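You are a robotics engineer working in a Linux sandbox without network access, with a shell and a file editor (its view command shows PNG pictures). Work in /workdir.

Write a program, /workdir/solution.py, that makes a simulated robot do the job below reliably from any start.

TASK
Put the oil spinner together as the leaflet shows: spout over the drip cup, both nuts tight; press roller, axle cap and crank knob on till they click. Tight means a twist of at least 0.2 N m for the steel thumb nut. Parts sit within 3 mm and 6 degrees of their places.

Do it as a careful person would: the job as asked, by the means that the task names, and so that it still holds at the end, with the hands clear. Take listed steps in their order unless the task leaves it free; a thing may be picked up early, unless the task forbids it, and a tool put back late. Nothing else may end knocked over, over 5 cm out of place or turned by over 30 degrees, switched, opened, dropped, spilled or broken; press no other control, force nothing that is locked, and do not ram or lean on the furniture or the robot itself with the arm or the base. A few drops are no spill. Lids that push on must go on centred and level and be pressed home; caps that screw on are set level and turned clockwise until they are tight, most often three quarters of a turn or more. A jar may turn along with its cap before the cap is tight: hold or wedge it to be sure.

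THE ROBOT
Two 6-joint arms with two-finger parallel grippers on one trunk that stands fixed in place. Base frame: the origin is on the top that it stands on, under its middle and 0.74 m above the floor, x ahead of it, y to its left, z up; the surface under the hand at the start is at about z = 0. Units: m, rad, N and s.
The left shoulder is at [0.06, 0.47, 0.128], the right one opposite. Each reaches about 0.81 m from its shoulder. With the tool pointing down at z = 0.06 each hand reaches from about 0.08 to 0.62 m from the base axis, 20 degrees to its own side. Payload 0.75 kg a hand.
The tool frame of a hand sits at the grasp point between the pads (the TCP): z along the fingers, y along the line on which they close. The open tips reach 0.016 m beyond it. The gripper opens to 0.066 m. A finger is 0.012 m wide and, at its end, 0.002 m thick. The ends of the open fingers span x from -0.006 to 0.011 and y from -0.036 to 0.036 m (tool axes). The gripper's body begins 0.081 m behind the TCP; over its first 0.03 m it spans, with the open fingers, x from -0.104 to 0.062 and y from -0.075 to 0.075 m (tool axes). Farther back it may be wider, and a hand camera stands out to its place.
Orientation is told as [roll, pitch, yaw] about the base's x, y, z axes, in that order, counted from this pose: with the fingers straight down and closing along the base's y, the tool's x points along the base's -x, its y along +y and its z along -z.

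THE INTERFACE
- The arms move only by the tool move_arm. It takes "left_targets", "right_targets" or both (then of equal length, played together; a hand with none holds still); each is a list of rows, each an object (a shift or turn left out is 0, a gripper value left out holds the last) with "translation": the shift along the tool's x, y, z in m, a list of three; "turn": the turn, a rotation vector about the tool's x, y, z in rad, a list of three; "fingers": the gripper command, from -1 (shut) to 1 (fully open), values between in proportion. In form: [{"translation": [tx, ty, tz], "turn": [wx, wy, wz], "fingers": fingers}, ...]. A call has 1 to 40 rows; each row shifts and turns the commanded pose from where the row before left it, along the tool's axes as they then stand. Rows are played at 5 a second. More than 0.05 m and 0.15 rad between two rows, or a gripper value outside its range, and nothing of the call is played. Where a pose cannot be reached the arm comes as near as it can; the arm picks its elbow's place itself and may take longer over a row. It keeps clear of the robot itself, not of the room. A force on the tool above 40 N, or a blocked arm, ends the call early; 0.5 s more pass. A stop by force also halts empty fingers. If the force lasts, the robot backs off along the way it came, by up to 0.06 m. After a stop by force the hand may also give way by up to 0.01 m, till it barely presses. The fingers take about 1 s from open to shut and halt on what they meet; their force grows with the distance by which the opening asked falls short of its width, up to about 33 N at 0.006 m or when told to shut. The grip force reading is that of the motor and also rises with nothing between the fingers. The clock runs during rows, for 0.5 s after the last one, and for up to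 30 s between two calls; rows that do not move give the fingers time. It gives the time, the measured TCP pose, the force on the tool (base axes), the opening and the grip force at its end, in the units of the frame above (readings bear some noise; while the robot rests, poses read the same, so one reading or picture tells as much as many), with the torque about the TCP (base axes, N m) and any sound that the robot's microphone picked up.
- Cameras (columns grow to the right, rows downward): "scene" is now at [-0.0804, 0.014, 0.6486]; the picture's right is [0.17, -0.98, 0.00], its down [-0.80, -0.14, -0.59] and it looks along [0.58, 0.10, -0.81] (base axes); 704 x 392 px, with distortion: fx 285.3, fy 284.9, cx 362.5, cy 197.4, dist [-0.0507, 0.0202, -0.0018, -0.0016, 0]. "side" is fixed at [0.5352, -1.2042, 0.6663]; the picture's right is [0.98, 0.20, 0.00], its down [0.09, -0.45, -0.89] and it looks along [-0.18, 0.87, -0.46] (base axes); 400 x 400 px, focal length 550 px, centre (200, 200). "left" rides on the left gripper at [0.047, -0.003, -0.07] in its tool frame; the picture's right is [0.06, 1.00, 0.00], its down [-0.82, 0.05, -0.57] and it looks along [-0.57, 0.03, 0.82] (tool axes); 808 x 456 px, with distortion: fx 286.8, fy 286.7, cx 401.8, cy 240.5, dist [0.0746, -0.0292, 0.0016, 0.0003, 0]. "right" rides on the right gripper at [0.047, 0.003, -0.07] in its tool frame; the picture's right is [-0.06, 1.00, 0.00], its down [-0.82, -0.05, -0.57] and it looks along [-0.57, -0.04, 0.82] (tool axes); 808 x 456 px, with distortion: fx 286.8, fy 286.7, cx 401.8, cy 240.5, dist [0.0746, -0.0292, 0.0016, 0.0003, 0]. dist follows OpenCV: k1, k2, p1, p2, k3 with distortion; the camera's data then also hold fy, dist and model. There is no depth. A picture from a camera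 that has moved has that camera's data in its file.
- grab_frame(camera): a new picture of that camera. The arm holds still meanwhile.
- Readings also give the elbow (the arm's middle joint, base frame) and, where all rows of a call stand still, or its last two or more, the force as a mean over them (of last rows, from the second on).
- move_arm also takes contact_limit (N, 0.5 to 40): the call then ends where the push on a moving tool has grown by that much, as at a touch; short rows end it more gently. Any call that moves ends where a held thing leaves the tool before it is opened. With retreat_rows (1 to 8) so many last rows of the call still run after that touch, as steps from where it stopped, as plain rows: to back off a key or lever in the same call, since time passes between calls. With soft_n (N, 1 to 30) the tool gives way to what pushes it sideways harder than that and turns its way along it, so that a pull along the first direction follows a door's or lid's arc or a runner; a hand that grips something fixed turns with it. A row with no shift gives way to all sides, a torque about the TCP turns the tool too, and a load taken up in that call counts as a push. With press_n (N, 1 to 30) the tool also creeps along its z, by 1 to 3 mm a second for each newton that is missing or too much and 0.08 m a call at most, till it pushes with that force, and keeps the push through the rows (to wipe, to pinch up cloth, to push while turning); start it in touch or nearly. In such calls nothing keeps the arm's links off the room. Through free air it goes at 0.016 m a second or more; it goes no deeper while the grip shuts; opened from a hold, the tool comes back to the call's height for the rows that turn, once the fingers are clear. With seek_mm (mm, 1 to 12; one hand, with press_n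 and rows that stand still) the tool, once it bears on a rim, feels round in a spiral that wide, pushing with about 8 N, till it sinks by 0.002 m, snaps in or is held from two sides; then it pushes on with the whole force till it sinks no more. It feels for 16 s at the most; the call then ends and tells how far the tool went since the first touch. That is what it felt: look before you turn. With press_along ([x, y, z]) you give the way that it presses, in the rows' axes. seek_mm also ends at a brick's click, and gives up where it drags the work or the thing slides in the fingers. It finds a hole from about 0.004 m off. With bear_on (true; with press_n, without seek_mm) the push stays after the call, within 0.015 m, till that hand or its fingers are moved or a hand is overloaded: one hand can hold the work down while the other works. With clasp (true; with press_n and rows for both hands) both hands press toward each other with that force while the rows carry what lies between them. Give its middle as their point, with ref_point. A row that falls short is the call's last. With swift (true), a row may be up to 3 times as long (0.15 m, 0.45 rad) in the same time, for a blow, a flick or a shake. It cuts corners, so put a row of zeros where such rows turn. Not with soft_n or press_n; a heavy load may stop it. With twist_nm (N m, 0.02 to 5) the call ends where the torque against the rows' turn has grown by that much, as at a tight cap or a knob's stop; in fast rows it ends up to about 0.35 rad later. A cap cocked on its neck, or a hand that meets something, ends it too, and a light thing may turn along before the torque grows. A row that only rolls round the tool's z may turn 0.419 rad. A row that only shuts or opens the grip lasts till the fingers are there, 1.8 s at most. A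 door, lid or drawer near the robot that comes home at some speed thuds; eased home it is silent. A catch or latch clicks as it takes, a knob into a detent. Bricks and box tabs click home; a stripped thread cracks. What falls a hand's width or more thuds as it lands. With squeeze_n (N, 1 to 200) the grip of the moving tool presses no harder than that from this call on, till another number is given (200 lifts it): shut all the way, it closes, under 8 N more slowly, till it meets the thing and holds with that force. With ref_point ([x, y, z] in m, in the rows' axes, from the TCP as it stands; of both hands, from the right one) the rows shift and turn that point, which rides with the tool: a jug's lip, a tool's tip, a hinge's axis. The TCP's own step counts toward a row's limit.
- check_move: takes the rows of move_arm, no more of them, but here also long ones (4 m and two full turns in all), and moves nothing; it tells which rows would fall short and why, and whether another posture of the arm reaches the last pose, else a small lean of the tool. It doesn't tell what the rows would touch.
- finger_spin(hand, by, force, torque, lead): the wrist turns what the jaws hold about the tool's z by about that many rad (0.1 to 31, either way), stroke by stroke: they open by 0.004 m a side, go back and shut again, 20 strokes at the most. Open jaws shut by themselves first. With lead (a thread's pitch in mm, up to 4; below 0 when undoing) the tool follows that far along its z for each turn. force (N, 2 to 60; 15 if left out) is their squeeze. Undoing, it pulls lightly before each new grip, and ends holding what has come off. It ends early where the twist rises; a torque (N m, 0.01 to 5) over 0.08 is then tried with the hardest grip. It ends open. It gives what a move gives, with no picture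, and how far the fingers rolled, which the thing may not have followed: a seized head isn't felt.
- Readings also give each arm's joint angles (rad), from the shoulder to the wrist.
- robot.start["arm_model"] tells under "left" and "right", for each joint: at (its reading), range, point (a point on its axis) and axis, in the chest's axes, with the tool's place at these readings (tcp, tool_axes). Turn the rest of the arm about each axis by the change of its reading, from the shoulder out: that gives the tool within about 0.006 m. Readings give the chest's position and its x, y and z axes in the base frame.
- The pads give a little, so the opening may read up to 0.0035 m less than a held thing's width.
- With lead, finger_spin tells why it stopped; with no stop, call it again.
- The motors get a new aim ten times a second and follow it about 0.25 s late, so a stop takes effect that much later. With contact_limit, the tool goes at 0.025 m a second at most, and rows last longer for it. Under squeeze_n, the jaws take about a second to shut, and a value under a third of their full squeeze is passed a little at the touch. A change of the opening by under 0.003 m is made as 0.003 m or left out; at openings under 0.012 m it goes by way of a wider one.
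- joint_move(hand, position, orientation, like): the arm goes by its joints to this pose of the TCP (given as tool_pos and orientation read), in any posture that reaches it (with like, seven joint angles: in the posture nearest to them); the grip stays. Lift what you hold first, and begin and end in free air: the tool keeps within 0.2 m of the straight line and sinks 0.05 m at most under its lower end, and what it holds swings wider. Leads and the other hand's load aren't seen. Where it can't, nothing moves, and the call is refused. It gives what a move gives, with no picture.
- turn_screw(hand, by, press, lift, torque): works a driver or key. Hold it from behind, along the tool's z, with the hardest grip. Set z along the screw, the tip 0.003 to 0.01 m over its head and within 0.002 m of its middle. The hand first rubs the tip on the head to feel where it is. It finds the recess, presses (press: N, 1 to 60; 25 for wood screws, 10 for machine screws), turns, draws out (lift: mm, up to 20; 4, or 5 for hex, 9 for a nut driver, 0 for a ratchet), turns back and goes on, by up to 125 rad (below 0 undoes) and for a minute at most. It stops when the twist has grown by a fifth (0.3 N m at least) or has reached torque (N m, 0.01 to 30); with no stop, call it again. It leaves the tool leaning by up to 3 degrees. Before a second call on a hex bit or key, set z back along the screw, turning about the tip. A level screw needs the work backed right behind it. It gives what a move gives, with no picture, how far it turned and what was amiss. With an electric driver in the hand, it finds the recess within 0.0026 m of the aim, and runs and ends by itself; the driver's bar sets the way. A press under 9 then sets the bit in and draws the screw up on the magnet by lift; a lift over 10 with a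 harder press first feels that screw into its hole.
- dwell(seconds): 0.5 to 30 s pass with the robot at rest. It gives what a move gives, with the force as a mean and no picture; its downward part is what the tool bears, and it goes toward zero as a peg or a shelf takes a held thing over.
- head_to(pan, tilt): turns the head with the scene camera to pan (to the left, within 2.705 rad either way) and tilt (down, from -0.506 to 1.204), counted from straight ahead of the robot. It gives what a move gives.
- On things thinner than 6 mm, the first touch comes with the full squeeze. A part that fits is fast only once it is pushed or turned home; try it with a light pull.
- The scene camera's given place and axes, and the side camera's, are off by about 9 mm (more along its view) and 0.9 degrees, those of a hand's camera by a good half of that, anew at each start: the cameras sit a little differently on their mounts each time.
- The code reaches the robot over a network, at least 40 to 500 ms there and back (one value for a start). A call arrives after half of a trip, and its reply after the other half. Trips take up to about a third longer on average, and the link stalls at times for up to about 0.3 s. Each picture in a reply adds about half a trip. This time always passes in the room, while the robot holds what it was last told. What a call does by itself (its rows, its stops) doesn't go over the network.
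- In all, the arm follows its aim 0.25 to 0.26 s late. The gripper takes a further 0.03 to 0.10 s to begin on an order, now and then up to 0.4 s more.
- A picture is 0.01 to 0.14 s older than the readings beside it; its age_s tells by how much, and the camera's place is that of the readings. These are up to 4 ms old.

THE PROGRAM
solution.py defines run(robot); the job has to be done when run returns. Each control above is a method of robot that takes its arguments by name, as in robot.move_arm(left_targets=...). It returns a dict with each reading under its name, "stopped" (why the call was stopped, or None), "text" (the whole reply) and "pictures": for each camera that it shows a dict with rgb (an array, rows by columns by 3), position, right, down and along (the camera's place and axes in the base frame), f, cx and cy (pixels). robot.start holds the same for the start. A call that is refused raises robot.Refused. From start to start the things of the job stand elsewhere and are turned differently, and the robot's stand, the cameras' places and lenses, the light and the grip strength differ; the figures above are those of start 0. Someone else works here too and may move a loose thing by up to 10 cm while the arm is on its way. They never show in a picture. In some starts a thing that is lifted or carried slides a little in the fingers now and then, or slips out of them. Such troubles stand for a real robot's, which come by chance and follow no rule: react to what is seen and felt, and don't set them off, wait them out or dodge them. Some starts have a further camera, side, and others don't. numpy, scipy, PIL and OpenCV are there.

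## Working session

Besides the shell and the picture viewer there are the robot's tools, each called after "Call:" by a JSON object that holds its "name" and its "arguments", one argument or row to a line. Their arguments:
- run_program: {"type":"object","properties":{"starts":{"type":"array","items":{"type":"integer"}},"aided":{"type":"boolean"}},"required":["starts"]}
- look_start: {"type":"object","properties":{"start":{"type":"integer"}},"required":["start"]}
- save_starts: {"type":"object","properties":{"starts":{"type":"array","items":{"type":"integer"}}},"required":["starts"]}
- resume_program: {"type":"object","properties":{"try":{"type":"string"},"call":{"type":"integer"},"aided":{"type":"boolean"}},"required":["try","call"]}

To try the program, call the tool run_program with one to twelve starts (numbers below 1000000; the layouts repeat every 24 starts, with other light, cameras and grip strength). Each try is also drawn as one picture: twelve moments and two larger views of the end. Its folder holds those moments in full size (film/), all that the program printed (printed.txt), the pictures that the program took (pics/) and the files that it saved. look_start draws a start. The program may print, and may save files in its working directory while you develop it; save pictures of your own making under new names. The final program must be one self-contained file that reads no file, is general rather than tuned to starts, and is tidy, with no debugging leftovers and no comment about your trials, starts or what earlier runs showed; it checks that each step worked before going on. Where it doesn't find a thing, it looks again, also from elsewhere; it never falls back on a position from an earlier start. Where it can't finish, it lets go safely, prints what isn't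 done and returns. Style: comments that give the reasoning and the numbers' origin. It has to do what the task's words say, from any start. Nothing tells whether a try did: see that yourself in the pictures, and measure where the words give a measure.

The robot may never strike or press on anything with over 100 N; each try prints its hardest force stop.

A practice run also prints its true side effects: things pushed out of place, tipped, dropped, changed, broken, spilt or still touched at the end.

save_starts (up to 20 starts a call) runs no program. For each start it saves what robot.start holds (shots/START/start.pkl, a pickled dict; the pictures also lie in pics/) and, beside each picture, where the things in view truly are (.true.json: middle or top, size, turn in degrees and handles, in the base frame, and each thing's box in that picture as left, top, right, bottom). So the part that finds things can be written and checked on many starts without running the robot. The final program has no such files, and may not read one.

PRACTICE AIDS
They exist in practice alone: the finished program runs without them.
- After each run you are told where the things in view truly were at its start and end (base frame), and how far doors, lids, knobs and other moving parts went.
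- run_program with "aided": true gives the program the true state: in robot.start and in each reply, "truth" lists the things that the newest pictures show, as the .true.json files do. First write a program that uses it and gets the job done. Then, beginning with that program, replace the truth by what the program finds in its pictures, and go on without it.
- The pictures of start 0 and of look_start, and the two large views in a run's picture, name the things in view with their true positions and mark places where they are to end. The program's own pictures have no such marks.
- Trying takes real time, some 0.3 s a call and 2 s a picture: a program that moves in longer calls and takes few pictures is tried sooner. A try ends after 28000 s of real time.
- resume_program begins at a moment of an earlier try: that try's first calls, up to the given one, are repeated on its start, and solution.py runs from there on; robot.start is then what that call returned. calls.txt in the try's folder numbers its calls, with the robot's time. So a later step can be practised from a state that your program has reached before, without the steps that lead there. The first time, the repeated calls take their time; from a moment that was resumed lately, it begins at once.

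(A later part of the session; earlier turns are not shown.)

```bash
cd /workdir && cat src/g_bench.py
```

```text
# ---------------------------------------------------------------- the bench

# How far off the arms may be, from the robot's description: the shoulder's frame, the joints' zeros, the camera.
ERROR_SPREAD = np.repeat([0.3 * DEG, 4 * MM, 2.5 * DEG, 2.5 * DEG, 0.6 * DEG, 5 * MM], 3)
SIGHT = unit(np.array([-0.36, 0, 0.93]))    # tool frame: the middle of what the open fingers leave in view
CALIBRATION_VIEWS = 8

# Places (x, y) that the left hand looks at to see its half of the table, and then to see behind things.
LOOKOUTS = [(0.5, 0.05), (0.52, 0.33), (0.32, 0.3), (0.1, 0.2)]
FURTHER_LOOKOUTS = [(0.2, 0.02), (0.4, 0.18), (0.6, 0.22), (0.45, 0.48), (0.26, 0.46), (0.1, 0.33)]


def whitener(weight, turn, place):
    """Scales a pose's error to unit size, given a fit's weight and what no picture can better."""
    floor = np.diag(np.repeat([turn, place], 3) ** 2)
    return np.linalg.cholesky(np.linalg.inv(np.linalg.inv(weight + np.eye(6)) + floor)).T


class Bench:
    """The robot at its table, and what is known of the things on it."""

    def __init__(self, robot):
        self.link = Link(robot)
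        self.arms = [Arm(self.link, side) for side in ("left", "right")]
        self.base = self.leaflet = None
        self.head = None    # where the head's camera truly is, once the survey is over
        self.loose, self.fitted = [], []
        self.last_seen = np.array([0.3, 0.0, 0.0])    # where a search for a lost part begins
        self.tumbled = False                          # whether a part may have fallen over
        self.random = np.random.default_rng(0)
        self.robot_cloud = ROBOT.surface(12 * MM)

    def things(self, without=None):
        """Bodies and poses (room) of all that is on the table."""
        return ([(BASE, self.base)] + [(t.part.body, self.base @ t.pose) for t in self.fitted if t is not without]
                + [(t.part.body, t.pose) for t in self.loose if t is not without])

    def assembly(self, without=None):
        """The base and what is fitted to it, as one body."""
        return BASE.joined([(thing.part.body, thing.pose) for thing in self.fitted if thing is not without])

    def around(self, thing=None):
        """All that could hide the thing, as one body."""
        return Body().joined(self.things(thing) + [(LEAFLET, self.leaflet), (ROBOT, EYE)])

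    def room(self, without=None, things=None):
        clouds = [apply(pose, body.cloud) for body, pose in things or self.things(without)]
        return Room(np.vstack(clouds + [self.robot_cloud, apply(self.leaflet, LEAFLET.surface(15 * MM))]),
                    apply(self.leaflet, (LEAFLET_DEPTH, 0, 0))[X])

    # ------------------------------------------------------------ getting about

    def home(self, arm):
        """Joint angles at which the arm is out of the other's way and hides nothing from the head."""
        return arm.solve(arm.root @ shift(0.2, 0, 0.19) @ DOWNWARD)[0]

    def travel(self, arm, goal, opening=None):
        """Takes the hand, and what it holds, to the joint angles by a free way; the other arm makes room first."""
        for other in self.arms:
            if other is not arm and abs(other.angles - self.home(other)).max() > 10 * DEG:
                self.follow_way(other, self.home(other))
        self.follow_way(arm, goal, opening)

    def approach(self, arm, goal, lift, opening=None):
        """Takes the hand to a place straight above the goal."""
        self.travel(arm, arm.solve(shift(z=lift) @ goal)[0], opening)
        arm.errand = goal, lift

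    def go_home(self):
        for arm in self.arms:
            self.follow_way(arm, self.home(arm))

    def follow_way(self, arm, goal, opening=None):
        load = arm.held and Hull.round_load(arm.held.part, arm.held.pose)
        stations = self.room().way(arm, goal, max(arm.opening, opening or 0), load)
        if stations is None:
            raise Mishap(f"no free way for the {arm.side} hand")
        if len(stations) > 1:
            arm.drive(arm.swept(stations, 0.7 if load else 1.0), opening=opening)

    def viewpoints(self, arm, point, distances, height=0.0):
        """Free joint angles from which the hand's camera has the point in the clear, and the camera's places."""
        bearing = np.arctan2(*(point - arm.root[:3, 3])[1::-1])
        heading, tilt, roll, distance = grid(bearing + span(-120, 120, 20) * DEG, span(-30, 45, 15) * DEG,
                                             span(-30, 30, 15) * DEG, distances)
        hands = spin(Z, heading) @ spin(Y, -tilt) @ spin(X, roll) @ DOWNWARD
        eyes = point - distance[:, None] * (hands[:, :3, :3] @ SIGHT)
        hands[:, :3, 3] = eyes - hands[:, :3, :3] @ arm.mount[:3, 3]
        angles, spare = arm.solve(hands)
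        usable = (spare > 10 * MM) & (abs(angles[:, 3]) < 1.0) & (hands[:, Z, 3] > height)
        gaps, heights = self.room().gap(arm, angles[usable], FULL_OPENING)
        usable[usable] = (gaps > FAR_ENOUGH - MM) & (heights > 50 * MM)
        return angles[usable], eyes[usable]

    # ------------------------------------------------------------ the arms' errors

    def sight_fingers(self, arm):
        """Where the fingers are, seen from the hand's camera; this tells how the camera sits on the hand."""
        view = arm.look()
        view.pose, view.mount = arm.mount, None
        fingers = Body(*[Wire(*edge) for side in (-1, 1) for edge in finger_edges(view.opening, side)])
        roll, x, y, z = grid(span(-2, 2, 1) * DEG, *[span(-9, 9, 1.5) * MM] * 3)
        light = view.tones[..., 0]
        outlines = np.maximum(light, 0.7 * np.median(light[:150]))    # blots out the edges within the dark fingers
        pose = view.best_motion(fingers, EYE, shift(x, y, z) @ spin(Z, roll), image=outlines, blur=1.5)
        found = fit([view], fingers, pose, (2, 2, 2, 10, 10, 10), reach=6, pivot=EYE)
        return [(inv(view.pose) @ found.pose, whitener(found.weight, 0.05 * DEG, 0.15 * MM))] * int(found.support > 0.6)

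    def sight_base(self, view, doubt):
        """The base as the view shows it, when the camera may point wrong by doubt (degrees)."""
        green = view.tones[..., 2] - 1.5 * view.tones[..., 1]
        pitch, yaw, roll = grid(*[span(-doubt, doubt, 0.8) * DEG] * 2, span(-doubt / 2, doubt / 2, 2) * DEG)
        motions = view.pose @ spin(X, pitch) @ spin(Y, yaw) @ spin(Z, roll) @ inv(view.pose)
        return fit([view], BASE, view.best_motion(BASE, self.base, motions, image=green, blur=2), (5, 5, 5, 30, 30, 30), reach=12)

    def calibrate(self):
        """Measures both arms' errors and the base's place by looking at the base from many postures."""
        fingers, sights, views = {arm: [] for arm in self.arms}, {arm: [] for arm in self.arms}, []
        for arm in self.arms:
            for opening in (45 * MM, 25 * MM, FULL_OPENING):
                arm.grip(opening)
                fingers[arm] += self.sight_fingers(arm)
                self.solve_errors(fingers, sights)
        for arm in self.arms:
            # High enough to clear the posts (168 mm) even with the errors still unknown.
            angles, _ = self.viewpoints(arm, apply(self.base, (0, -0.03, 0.04)), (0.27, 0.36), height=0.22)
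            chosen = [angles[length(angles - angles.mean(0)).argmin()]]
            while len(chosen) < CALIBRATION_VIEWS + 4:    # unlike postures, and some to spare
                chosen.append(angles[length((angles[:, None] - chosen) * [2, 2, 1.5, 1, 1, 0.5]).min(1).argmax()])
            spare = chosen[CALIBRATION_VIEWS:]
            for goal in chosen[:1] + sorted(chosen[1:CALIBRATION_VIEWS], key=lambda goal: goal[5]) + spare:
                if len(sights[arm]) < CALIBRATION_VIEWS:
                    self.travel(arm, goal)
                    view = arm.look()
                    found = self.sight_base(view, (12, 7, 4)[min(len(sights[arm]), 2)])
                    note("sight", arm.side, found.support, found.count, step_of(inv(self.base) @ found.pose) / np.repeat([DEG, MM], 3))
                    if found.support > 0.5 and found.count > 100:
                        sights[arm].append((view.angles, inv(view.pose) @ found.pose, whitener(found.weight, 0.07 * DEG, 0.4 * MM)))
                        self.solve_errors(fingers, sights)
                    views.append((arm, view))
            if len(sights[arm]) < CALIBRATION_VIEWS - 3:
                raise Mishap(f"the {arm.side} hand's camera does not make out the base")
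        if self.solve_errors(fingers, sights) > 1.6:    # twice the usual
            raise Mishap("the sights of the base do not agree")
        for arm, view in views:
            arm.place_view(view)
        return [view for _, view in views]

    def solve_errors(self, fingers, sights):
        """The arms' errors and the base's place on the table that explain all sights best; gives the misfit."""
        def misfit(values):
            base = shift(*values[:2]) @ spin(Z, values[2])
            result = [(values[:3] - start[:3]) / [0.1, 0.1, 0.3]]
            for arm, errors in zip(self.arms, values[3:].reshape(2, -1)):
                arm.set_errors(errors)
                result += [errors / ERROR_SPREAD] + [scale @ step_of(arm.mount @ seen) for seen, scale in fingers[arm]]
                if sights[arm]:
                    angles, seen, scale = map(np.array, zip(*sights[arm]))
                    stray = step_of(about(-base[:3, 3], arm.pose_at(angles) @ arm.mount @ seen @ inv(base)))
                    result.append((scale @ stray[..., None]).ravel())
            return np.concatenate(result)

        start = np.r_[self.base[:2, 3], yaw_of(self.base), self.arms[0].errors, self.arms[1].errors]
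        values = least_squares(misfit, start, loss="soft_l1", f_scale=2, x_scale=0.01, max_nfev=30).x
        self.base = shift(*values[:2]) @ spin(Z, values[2])
        note("solve", np.sqrt(np.mean(misfit(values) ** 2)))
        return np.sqrt(np.mean(np.minimum(misfit(values) ** 2, 16)))    # a single bad sight is outvoted

    # ------------------------------------------------------------ keeping track of the base

    def track_base(self, views, screen, least=2 * MM):
        """Follows the base, which slides if a hand pushes it; gives whether the views make it out.

        Only the base's own edges count, as the parts on it have play. One close view places it to about a
        millimetre, which is no better than it is known; so a change of less than least is let be.
        """
        others, spread = screen.joined(self.things()[1:]), (0.01, 0.01, 0.5, 2, 2, 0.5)
        found = fit(views, BASE, self.base, spread, others, reach=4)
        if found.support < 0.5 and found.count > 100:
            x, y, yaw = grid(*[span(-10, 10, 1.5) * MM] * 2, span(-4, 4, 1) * DEG)
            pose = views[0].best_motion(BASE, self.base, about(self.base[:3, 3], shift(x, y) @ spin(Z, yaw)), others)
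            other = fit(views, BASE, pose, spread, others, reach=4)
            note("   wide base", found.support, other.support)
            found = other if other.support > found.support + 0.15 else found
        seen = found.support > 0.4 and found.support * found.count > 55
        posts = [(-POST * MM, 0, 0), (POST * MM, 0, 0)]
        moved = length(apply(flattened(found.pose), posts) - apply(self.base, posts)).max()
        note("base", found.support, found.count, step_of(inv(self.base) @ found.pose)[2:] / [DEG, MM, MM, MM], moved / MM)
        if seen and moved > least:
            note("BASE MOVED", moved / MM)
            self.base = flattened(found.pose)
        return seen

    def spot_base(self):
        """Follows the base with the head's camera if it is far from where it was; gives whether it is."""
        scene = View(self.link.picture("scene"))
        scene.pose = self.head
        here = fit([scene], self.assembly(), self.base, (0.1, 0.1, 0.5, 1.5, 1.5, 1), reach=2)
        there = here if here.support > 0.55 else find_base(scene, self.assembly())
        note("spot", here.support, there.support)
        moved = there.support > max(here.support + 0.15, 0.3)
        self.base = flattened(there.pose) if moved else self.base
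        return moved

    def follow_base(self):
        """Makes sure where the base is: roughly with the head's camera, finely with those of the empty hands."""
        self.spot_base()
        views = [view for arm in self.arms for view in self.look_at(arm, apply(self.base, (0, -0.04, 0)), 0.25)]
        if views:
            self.track_base(views, Body(), 0.8 * MM)

    # ------------------------------------------------------------ looking for things

    def look_at(self, arm, point, height=0.13):
        """Views (one, or none) of a point from as nearly above as may be, with the hand over the tallest part."""
        angles, eyes = self.viewpoints(arm, point, (0.3,), height)
        if not len(angles):
            return []
        price = -2 * unit(eyes - point)[:, Z] + 0.15 * length(angles - arm.angles) + 0.2 * length(angles[:, 3::2])
        self.travel(arm, angles[price.argmin()], FULL_OPENING)
        return [arm.look()]

    def lookouts(self, places):
        return [(arm, np.array([x, side * y, 0])) for arm, side in zip(self.arms[::-1], (-1, 1)) for x, y in places]

    def take_in(self, parts, views):
        """Adds those of the parts that the views show to the loose things; gives the others."""
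        known, missing = self.things() + [(LEAFLET, self.leaflet), (ROBOT, EYE)], list(parts)
        for thing in find(parts, views, known, Body().joined(known[-2:-1]), self.tumbled):
            note("found", thing.part.name, thing.merit, thing.middle, thing.lean)
            self.loose.append(thing)
            missing.remove(thing.part)
            if thing.part in (BAR, WHEEL, ROLLER, CAP) and thing.lean == UPRIGHT:    # marks that show from above
                orient(thing, nearest_views(views, thing.middle, 3), self.around(thing))
        return missing

    def survey(self, parts):
        """Finds the base and the leaflet with the head's camera, then the arms' errors, then the parts."""
        for arm in self.arms if self.base is None else []:    # at the start the hands are high above everything
            arm.take_aim()
            arm.drive(arm.swept([arm.angles, self.home(arm)]))
        for pan, tilt in ((0.0, 0.95), (0.3, 0.8), (-0.3, 0.8), (0.0, 1.15)):
            self.link.call("head_to", pan=pan, tilt=tilt)
            scene = View(self.link.picture("scene"))
            found = find_base(scene, BASE)
            if found.support > 0.45:
                break
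        else:
            raise Mishap("the spinner's base is nowhere to be seen")
        self.base, self.leaflet, self.loose = flattened(found.pose), find_leaflet(scene), []
        views = self.calibrate()
        leaflet = self.base @ inv(flattened(found.pose)) @ self.leaflet
        self.leaflet = fit(nearest_views(views, leaflet[:3, 3], 6), LEAFLET, leaflet,
                           (0.01, 0.01, 3, 15, 15, 0.01), Body().joined(self.things()), reach=12).pose
        for arm, point in self.lookouts(LOOKOUTS):
            views += self.look_at(arm, point)
        self.take_in(parts, views)
        self.head = self.base @ inv(found.pose) @ scene.pose

    def look_round(self, point):
        """Views of a point from five unlike sides, with the hands above anything that may lie on the spinner."""
        places = [(arm, angles, unit(eye - point)) for arm in self.arms
                  for angles, eye in zip(*self.viewpoints(arm, point, (0.28, 0.36), 0.23))]
        if not places:
            return []
        sides = np.array([side for _, _, side in places]) + self.random.normal(0, 0.05, (len(places), 3))
        chosen = [sides[:, Z].argmax()]
        while len(chosen) < 5:
            chosen.append((length(sides[:, None] - sides[chosen]).min(1) * sides[:, Z]).argmax())
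        views = []
        for arm, angles, _ in sorted((places[k] for k in chosen), key=lambda place: (place[0].side, place[1][5])):
            self.travel(arm, angles, FULL_OPENING)
            views.append(arm.look())
        return views

    def search(self, parts):
        """Looks for parts, first where one was last seen and then farther and farther from there."""
        near, parts = self.last_seen, list(parts)
        views = self.look_round(np.r_[near[:2], 0.05]) if self.tumbled else []
        dump("hunt", views, parts, near, self.things(), self.leaflet)
        for part in list(parts) if views else []:
            thing = find_fallen(part, views, self.things(), near)
            if thing:
                note("fallen", part.name, thing.merit, thing.middle, lean_of(thing.pose) / DEG, thing.askew)
                self.loose.append(thing)
                parts.remove(part)
        nearest = min(self.arms, key=lambda arm: length(arm.root[:3, 3] - near))
        places = sorted(self.lookouts(LOOKOUTS + FURTHER_LOOKOUTS), key=lambda place: length(place[1] - near))
        for arm, point in [(nearest, near * (1, 1, 0))] + places:
            views = self.look_at(arm, point) if parts else []
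            parts = self.take_in(parts, views) if views else parts
        self.tumbled |= bool(parts)

    def look_closely(self, thing, mark, turns, others):
        """A view from where a mark on the thing would show best, over the turns that it may have."""
        turns, choices = turns[::len(turns) // 12 + 1], []
        for arm in self.arms:
            angles, eyes = self.viewpoints(arm, thing.middle, np.array([0.14, 0.18, 0.23]) + thing.part.radius)
            for k in self.random.permutation(len(eyes))[:160]:
                seen = len(mark_outlines(thing, mark, turns, eyes[k], 500, others)[0]) / length(eyes[k] - thing.middle)
                choices.append((seen / (1 + 0.04 * length(angles[k] - arm.angles) + 0.1 * abs(angles[k, 3])), arm, angles[k]))
        if not choices:
            raise Mishap(f"no hand gets a view of the {thing.part.name}")
        _, arm, angles = max(choices, key=lambda choice: choice[0])
        self.travel(arm, angles, FULL_OPENING)
        return arm.look()

    def inspect(self, thing):
        """Looks at the thing from one side after another until it is plain which way it faces."""
        views, turns = [], thing.part.turns
        for _ in range(5):
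            views.append(self.look_closely(thing, thing.part.mark, turns, self.around(thing)))
            self.measure(thing, views[-1])
            turns = orient(thing, views, self.around(thing))
            if thing.oriented:
                return
        raise Mishap(f"cannot tell which way the {thing.part.name} faces")

    def measure(self, thing, view):
        """Corrects a loose thing's place from a near view, or forgets it if it is no longer there."""
        others = self.around(thing)
        if len(view.outline(thing.part.body, thing.pose, others)[0]) > 30:
            seen = weigh(view, thing, others, 8)
            note("measure", thing.part.name, seen.merit, (seen.middle - thing.middle) / MM)
            show(view, [(thing.part.body, seen.pose)])
            if seen.merit < 0.7 * CONVINCING:
                self.loose.remove(thing)
                self.last_seen = thing.middle
                raise Mishap(f"the {thing.part.name} is no longer where it was")
            thing.pose = seen.pose
            if thing.part.mark is HOLE: note("   hole", hole_votes(view, thing, others))
            if thing.oriented and thing.part.mark is HOLE and np.diff(hole_votes(view, thing, others)) > 0.6:
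                thing.pose = thing.pose @ thing.part.turns[1]
                raise Mishap(f"the {thing.part.name} lies the other way round")
```

```bash
cd /workdir && sed -n 1,330p src/h_job.py
```

```text
# ---------------------------------------------------------------- the job

@dataclass(eq=False)
class Step:
    """One part's place. Heights are those of its foot, in mm, in the host's frame (the base's if there is none)."""

    part: Part
    x: float
    y: float
    seat: float          # where it comes to rest
    mouth: float         # where it first needs to be centred
    clear: float         # where it is well above what it goes onto
    host: Part = None
    clicks: bool = False

    @property
    def depth(self):
        return (self.mouth - self.seat) * MM

    @property
    def lift(self):
        return (self.clear - self.seat) * MM


STEPS = [
    Step(BUSH, 0, 0, 66, 101, 121),
    Step(CUP, 0, CUP_RING, 14, 18, 75),
    Step(DRUM, 0, 0, 50, 76, 118),
    Step(BASKET, 0, 0, 76, 101, 145),
    Step(LID, 0, 0, 48.5, 96, 115, BASKET),
    Step(SLEEVE, -POST, 0, 108, 168, 188),
    Step(SLEEVE, POST, 0, 108, 168, 188),
    Step(BAR, 0, 0, 148, 172, 191),
    Step(NUT, -POST, 0, 165.4, 168, 188),
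    Step(NUT, POST, 0, 165.4, 168, 188),
    Step(WHEEL, AXLE, 0, 10, 41, 58, BAR),
    Step(ROLLER, 0, 0, 11, 24, 43, BAR, clicks=True),
    Step(CAP, AXLE, 0, 33, 41, 59, BAR, clicks=True),
    Step(KNOB, CRANK, 0, 11, 25, 45, WHEEL, clicks=True)]

HOVER = 3.5 * MM    # over a pin while the part is centred; heights are known to about 1.5 mm
NEARLY_DOWN = 6.5 * MM    # the arm trails its aim by up to 5 mm; a part that is let go falls the rest
PITCH, BAR_TOP = 1.25 * MM, 158 * MM    # of the studs' thread; where the nuts end
# Twists in N m: of a nut that meets the bar, of a tight one, and the most to give it.
SNUG, TIGHT, FIRM = 0.12, 0.21, 0.28
WRIST_FRICTION = 0.05                   # N m; what the last joint reads while it turns a loose nut
INSET = 3 * MM                          # from the tool's axis to the middle of the pads
ATTEMPTS = 7


@dataclass(eq=False)
class Load:
    """A part in the fingers. Frames are in the tool's frame."""

    part: Part
    pose: np.ndarray
    shown: np.ndarray = None    # the pose that fits its picture best, which is off a little but shows any slip
    support: float = 0.0        # of that fit
    view: View = None           # that picture


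def slides_of(part):
    """The ways in which the part may move between the pads, in their frame."""
    if part is DRUM:    # a thin, curved wall also rolls and swivels
        roll, lean, swivel, z = grid(span(-4, 4, 1) * DEG, span(-6, 6, 3) * DEG, span(-7, 7, 1) * DEG, span(-2, 10, 1.5) * MM)
        return shift(z=z) @ spin(X, roll) @ spin(Y, lean) @ spin(Z, swivel)
    most = 51 if part.radius < 20 * MM else 18    # a small part may be cocked by a pin that it has landed on
    lean, x, z = grid(span(-most, most, 3) * DEG, span(-4.5, 4.5, 1.5) * MM, span(-3, 11, 1) * MM)
    return shift(x, 0, z) @ spin(Y, lean)


def likeliest_aim(misses):
    """Where to try a part next, given the places (x, y, height over the pin) where it has landed on its pin.

    It goes on from within about 1.2 mm. From within 3 mm it sinks onto the pin's taper, the deeper the nearer.
    """
    steps = span(-6, 6, 0.25) * MM
    places = np.column_stack(grid(steps, steps))
    apart = length(places[:, None] - misses[:, :2])
    tops = misses[:, Z] + 1.2 * np.clip(3 * MM - apart, 0, 2 * MM)
    stray = len(misses) * tops.var(1) / (0.7 * MM) ** 2 + (tops.mean(1) / (1.5 * MM)) ** 2
    odds = ((1 - 0.8 * np.exp(-(apart / (1.2 * MM)) ** 4)).prod(1) * (1 + stray / 5) ** -3
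            / (1 + (length(places) / (2.5 * MM)) ** 2) ** 2)
    return places[cv2.GaussianBlur(odds.reshape(len(steps), -1), (0, 0), 3).argmax()]


class Job(Bench):
    def __init__(self, robot):
        super().__init__(robot)
        self.failed = []        # tool poses at which something went wrong
        self.wrench = None      # the arm and the grasp that turn the latest nut

    def seat_of(self, step, fitted=None):
        """The part's frame when fitted, in the base's frame."""
        host = next((thing.pose for thing in fitted or self.fitted if thing.part is step.host), EYE)
        return host @ shift(step.x * MM, step.y * MM, step.seat * MM)

    def nearest(self, things, step, seat):
        return min((thing for thing in things if thing.part is step.part), default=None,
                   key=lambda thing: length(thing.middle - (self.base @ seat)[:3, 3]))

    # ------------------------------------------------------------ measuring

    def measure_grip(self, arm, view):
        """Notes how the part sits in the fingers just after they have shut on it.

        One picture tells the lean of a small part badly, so that is taken over from how it stood on the table.
        The drum's thin wall rights itself between the pads, but the drum is large enough to show its lean.
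        """
        held = arm.held
        pad, expected = view.tool @ shift(*pad_of(held.part)), view.tool @ held.pose
        if held.part is DRUM:
            pose = view.best_motion(DRUM.body, expected, pad @ slides_of(DRUM) @ inv(pad))
            found = fit([view], DRUM.body, pose, (2, 1, 5, 0.5, 1, 1), reach=4, expected=expected, pivot=pad)
        else:
            found = fit([view], held.part.body, expected, (0.2, 0.3, 0.5, 1.5, 0.7, 0.5), reach=9, pivot=pad)
        free = fit([view], held.part.body, found.pose, (3, 6, 3, 3, 1, 3), reach=4, pivot=pad)
        note("grip", held.part.name, found.support, found.count, step_of(inv(pad) @ found.pose @ inv(expected) @ pad) / np.repeat([DEG, MM], 3),
             "free", free.support, step_of(inv(pad) @ free.pose @ inv(found.pose) @ pad) / np.repeat([DEG, MM], 3))
        show(view, [(held.part.body, found.pose)])
        held.pose, held.shown = inv(view.tool) @ found.pose, inv(view.tool) @ free.pose
        held.support, held.view = free.support, view

    def track_load(self, arm, view):
        """Brings the held part's pose up to date if it has slid in the fingers; gives the angle that it turned."""
        held, body = arm.held, arm.held.part.body
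        if arm.has_lost_load:
            raise Mishap(f"the {held.part.name} has left the fingers")
        pad, before = view.tool @ shift(*pad_of(held.part)), view.tool @ held.shown
        now = fit([view], body, before, (3, 6, 3, 3, 1, 3), reach=6, pivot=pad)
        if now.support < 0.8 * held.support:
            slid = view.best_motion(body, before, pad @ slides_of(held.part) @ inv(pad))
            other = fit([view], body, slid, (3, 3, 3, 2, 1, 2), reach=4, pivot=pad)
            note("   wide", now.support, other.support, step_of(inv(pad) @ other.pose @ inv(before) @ pad) / np.repeat([DEG, MM], 3))
            now = other if other.support > now.support + 0.12 else now
        points, pixels, normals = view.outline(body, before)
        moved = ((view.project(apply(inv(view.pose) @ now.pose @ inv(before), points)) - pixels) * normals).sum(1)
        # The fit also wanders as light and background change. So the edges that it says have moved are asked.
        gaps, strengths = held.view.edges_near(pixels, normals, 2)
        telling = (abs(moved) > 1.5) & (strengths > 0.3)
        stayed, went = (view.has_edge(pixels + (gaps + way)[:, None] * normals, normals)[telling].sum() for way in (0, moved))
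        note("slip?", held.part.name, now.support, np.sqrt(np.mean(moved ** 2)), step_of(inv(pad) @ now.pose @ inv(before) @ pad) / np.repeat([DEG, MM], 3), arm.opening / MM, "votes", len(points), telling.sum(), stayed, went)
        if went < 1.5 * stayed + 0.05 * len(points):
            return 0.0
        note("SLIPPED")
        slide = inv(view.tool) @ now.pose @ inv(held.shown)
        held.pose, held.shown, held.support, held.view = slide @ held.pose, slide @ held.shown, now.support, view
        return length(step_of(slide)[:3])

    def measure_wheel(self, view, screen):
        """The wheel turns freely, so its crank pin is looked for anew."""
        wheel = next(thing for thing in self.fitted if thing.part is WHEEL)
        seen = Thing(WHEEL, self.base @ wheel.pose)
        orient(seen, [view], screen.joined(self.things(wheel)))
        note("wheel", seen.oriented, step_of(inv(self.base @ wheel.pose) @ seen.pose) / np.repeat([DEG, MM], 3))
        if seen.oriented:
            wheel.pose = inv(self.base) @ seen.pose

    def sight_fitted(self, view, step):
        """The latest fitted part as the view shows it: in its seat or higher up its pin. And how much higher."""
        thing = self.fitted[-1]
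        self.track_base([view], Body())
        seat, others = self.base @ thing.pose, Body().joined(self.things(thing))
        higher = view.best_motion(step.part.body, seat, shift(z=span(0, step.depth + 10 * MM, 0.5 * MM)), others)
        found, other = (fit([view], step.part.body, pose, (1, 1, 0.01, 0.7, 0.7, 1.5), others, reach=4) for pose in (seat, higher))
        note("   heights", found.support, other.support, (inv(seat) @ found.pose)[Z, 3] / MM, (inv(seat) @ other.pose)[Z, 3] / MM)
        found = other if other.support > found.support + 0.08 else found    # it was felt to go down
        seen = Thing(step.part, found.pose, merit_of(view, step.part, found, others, LENIENT))
        note("seated", step.part.name, seen.merit, found.support, found.count, step_of(inv(seat) @ found.pose) / np.repeat([DEG, MM], 3))
        show(view, [(step.part.body, found.pose), (self.assembly(thing), self.base)])
        return seen, (inv(seat) @ found.pose)[Z, 3]

    # ------------------------------------------------------------ taking and putting down

    def take(self, thing, move, lift):
        arm, part = move.arm, thing.part
        self.approach(arm, thing.pose @ move.grasp, lift, open_for(part))
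        self.measure(thing, arm.look())
        arm.glide(thing.pose @ move.grasp)
        self.measure(thing, arm.look())
        arm.settle(thing.pose @ move.grasp, pad_of(part), 1.5 * MM)
        arm.grip(0, squeeze_n=part.squeeze)
        note("gripped", part.name, arm.opening / MM, arm.reading("finger_force"))
        if not max(part.width / 2, part.width - 4) < arm.opening / MM < part.width + 2:
            raise Mishap(f"the fingers did not shut on the {part.name}")
        grip = inv(arm.pose) @ thing.pose
        self.loose.remove(thing)
        arm.held, arm.moves = Load(part, shift(y=-apply(grip @ move.grasp, pad_of(part))[Y]) @ grip), 0
        self.measure_grip(arm, arm.look())
        arm.withdraw()

    def let_go(self, arm):
        arm.grip(open_for(arm.held.part))
        arm.held, arm.moves = None, 0
        arm.withdraw()

    def set_down(self, arm, target=None):
        """Puts the held part on the table, at the target or wherever it suits."""
        part, router = arm.held.part, Router.for_held(arm, self.failed)
        stop, grasp, price = router.cheapest_of([router.stop(target, self.room())] if target is not None else [])
        if not np.isfinite(price):
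            stop, grasp, price = router.cheapest_of(router.spots(self.room(), part.rests))
        if not np.isfinite(price):
            raise Mishap(f"no place to put the {part.name} down")
        pose = stop.pose @ grasp @ arm.held.pose
        self.approach(arm, pose @ inv(arm.held.pose), stop.lift)
        self.track_load(arm, arm.look())
        arm.glide(shift(z=4 * MM) @ pose @ inv(arm.held.pose))
        arm.glide(shift(z=-1.5 * MM) @ pose @ inv(arm.held.pose), 0.2, free=False)
        self.loose.append(Thing(part, pose))
        self.let_go(arm)
        self.measure(self.loose[-1], arm.look())
        return self.loose[-1]

    def bring(self, thing, step):
        """Gets the thing into a hand that can fit it; gives the last move."""
        for _ in range(4):
            if not thing.oriented:
                self.inspect(thing)
            room, router = self.room(thing), Router.for_loose(self.arms, thing, self.failed)
            seat = self.base @ self.seat_of(step)
            aside, rise = length((thing.pose - seat)[:2, 3]), (thing.pose - seat)[Z, 3]
            lift = max(lift_for(step.part), step.lift - rise) if aside < 5 * MM else None
            start = router.stop(thing.pose, room.above(thing.bottom), lift)
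            move = router.first_move(start, self.goal_for(router, step, room, seat), direct=not thing.askew)
            if move is None:
                break
            note("move", thing.part.name, move.arm.side, move.final, np.arctan2(-(thing.pose @ move.grasp)[Z, X], -(thing.pose @ move.grasp)[Z, Z]) / DEG)
            self.take(thing, move, start.lift)
            if move.final:
                return move
            thing = self.set_down(move.arm, move.target)
        raise Mishap(f"no grip takes the {thing.part.name} to its place")

    def goal_for(self, router, step, room, seat):
        """The router's stop at the step's place. For a nut the grasps are priced by the strokes that they allow."""
        extra = 0.0
        if step.part is NUT:
            tilts = np.arctan2(-router.grasps[0, :, Z, X], -router.grasps[0, :, Z, Z]).round(6)
            arcs = np.array([[-np.diff(free_arc(arm, room, seat, grasp, open_for(NUT)))[0] if 0 <= tilt < 50 * DEG else 0.0
                              for grasp, tilt in zip(router.grasps[0], tilts)] for arm in self.arms])
            prices = 40 / (arcs + 0.01) + 25 * (tilts != 0)
            extra = np.where(arcs > 0.7, prices - prices.min(), np.inf)[:, None]
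        return router.stop(seat, room, step.lift, extra)

    def make_way(self):
        """Moves to free places those parts that the growing spinner would box in before their turn comes."""
        fitted, waiting = [], list(self.loose)
        for step in STEPS:
            seat = self.seat_of(step, fitted)
            thing = self.nearest(waiting, step, seat)
            if thing:
                waiting.remove(thing)
                spinner = [(BASE, self.base)] + [(other.part.body, self.base @ other.pose) for other in fitted]
                router = Router.for_loose(self.arms, thing, self.failed)
                later = self.room(things=spinner + [(other.part.body, other.pose) for other in waiting])
                price = router.cheapest_of([router.stop(thing.pose, later)])[2]
                note("later", thing.part.name, price)
                if price > 4 and router.cheapest_of([router.stop(thing.pose, self.room(thing))])[2] < price - 1:
                    if not thing.oriented and thing.lean:
                        self.inspect(thing)
                    start = router.stop(thing.pose, self.room(thing))
                    goal = router.stop(self.base @ seat, self.room(things=spinner + self.things(thing)[1:]), step.lift)
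                    move = router.first_move(start, goal, direct=False)
                    if move:
                        self.take(thing, move, start.lift)
                        waiting.append(self.set_down(move.arm, move.target))
                        waiting[-1].oriented = thing.oriented
            fitted.append(Thing(step.part, seat))

    # ------------------------------------------------------------ fitting

    def mount(self, arm, step, heading):
        """Centres the held part over its place and lowers it there."""
        held, part = arm.held, step.part

        def seat():
            return self.base @ self.seat_of(step) @ spin(Z, heading)

        def tool_at(height, aside=(0, 0)):
            return seat() @ shift(*aside, height) @ inv(held.pose)

        def place():
            return (inv(seat()) @ arm.pose @ held.pose)[:3, 3]

        def height():
            return place()[Z]

        def measure():
            """Whether the hand's camera makes out the base past the part."""
            view = arm.look()
            if self.track_load(arm, view) > 8 * DEG:    # more than the way in was planned for
                raise Mishap(f"the {part.name} has turned in the fingers")
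            screen = Body().joined([(part.body, view.tool @ held.pose)])
            seen = self.track_base([view], screen)
            if step.host is WHEEL:
                self.measure_wheel(view, screen)
            show(view, [(part.body, view.tool @ held.pose), (self.assembly(), self.base)])
            note("   off", step_of(inv(seat()) @ view.tool @ held.pose) / np.repeat([DEG, MM], 3))
            return seen

        self.approach(arm, tool_at(0), step.lift)
        if not measure() and self.spot_base():
            raise Mishap("the base has been moved")
        # Aiming 9 mm down the pin presses with some 10 N if the part lands on top, which its grip still bears.
        # A part that has gone on trails that aim by up to 2.5 mm; one that has not stays on the pin's taper.
        entered = max(step.depth - 5.5 * MM, min(step.depth, 4 * MM))
        aside, misses = (0, 0), []
        for _ in range(10):
            arm.glide(tool_at(step.depth + 2 * HOVER, aside), 0.3)    # a long way down may overshoot by 6 mm
            measure()
            miss = arm.settle(tool_at(step.depth + HOVER, aside), held.pose[:3, 3], 0.7 * MM, (2 if part.is_round else 0.3) * DEG)
            note("settled", miss / MM, (height() - step.depth) / MM)
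            arm.glide(tool_at(max(step.depth - 9 * MM, -2 * MM), aside), 0.15, free=False)
            note("in", (height() - step.depth) / MM, step_of(inv(seat()) @ arm.pose @ held.pose) / np.repeat([DEG, MM], 3), arm.reading("contact_force"))
            if entered < height() < step.depth - 2.5 * MM:    # on the taper, or only trailing: the same push tells
                aside = place()[:2]
                arm.glide(tool_at(height() - 8 * MM, aside), 0.15, free=False)
                note("in2", (height() - step.depth) / MM, step_of(inv(seat()) @ arm.pose @ held.pose) / np.repeat([DEG, MM], 3), arm.reading("contact_force"))
            if height() < entered:
                break
            note("BLOCKED")
            misses.append(place() - (0, 0, step.depth))
            arm.glide(tool_at(step.depth + 3 * HOVER, aside), 0.3)
            aside = likeliest_aim(np.array(misses))
        else:
            raise Mishap(f"the {part.name} does not go onto its pin")
        if step.depth > 8 * MM:
            arm.glide(tool_at(0, aside), 0.2, free=False)
            note("down", step_of(inv(seat()) @ arm.pose @ held.pose) / np.repeat([DEG, MM], 3), arm.reading("contact_force"))
```

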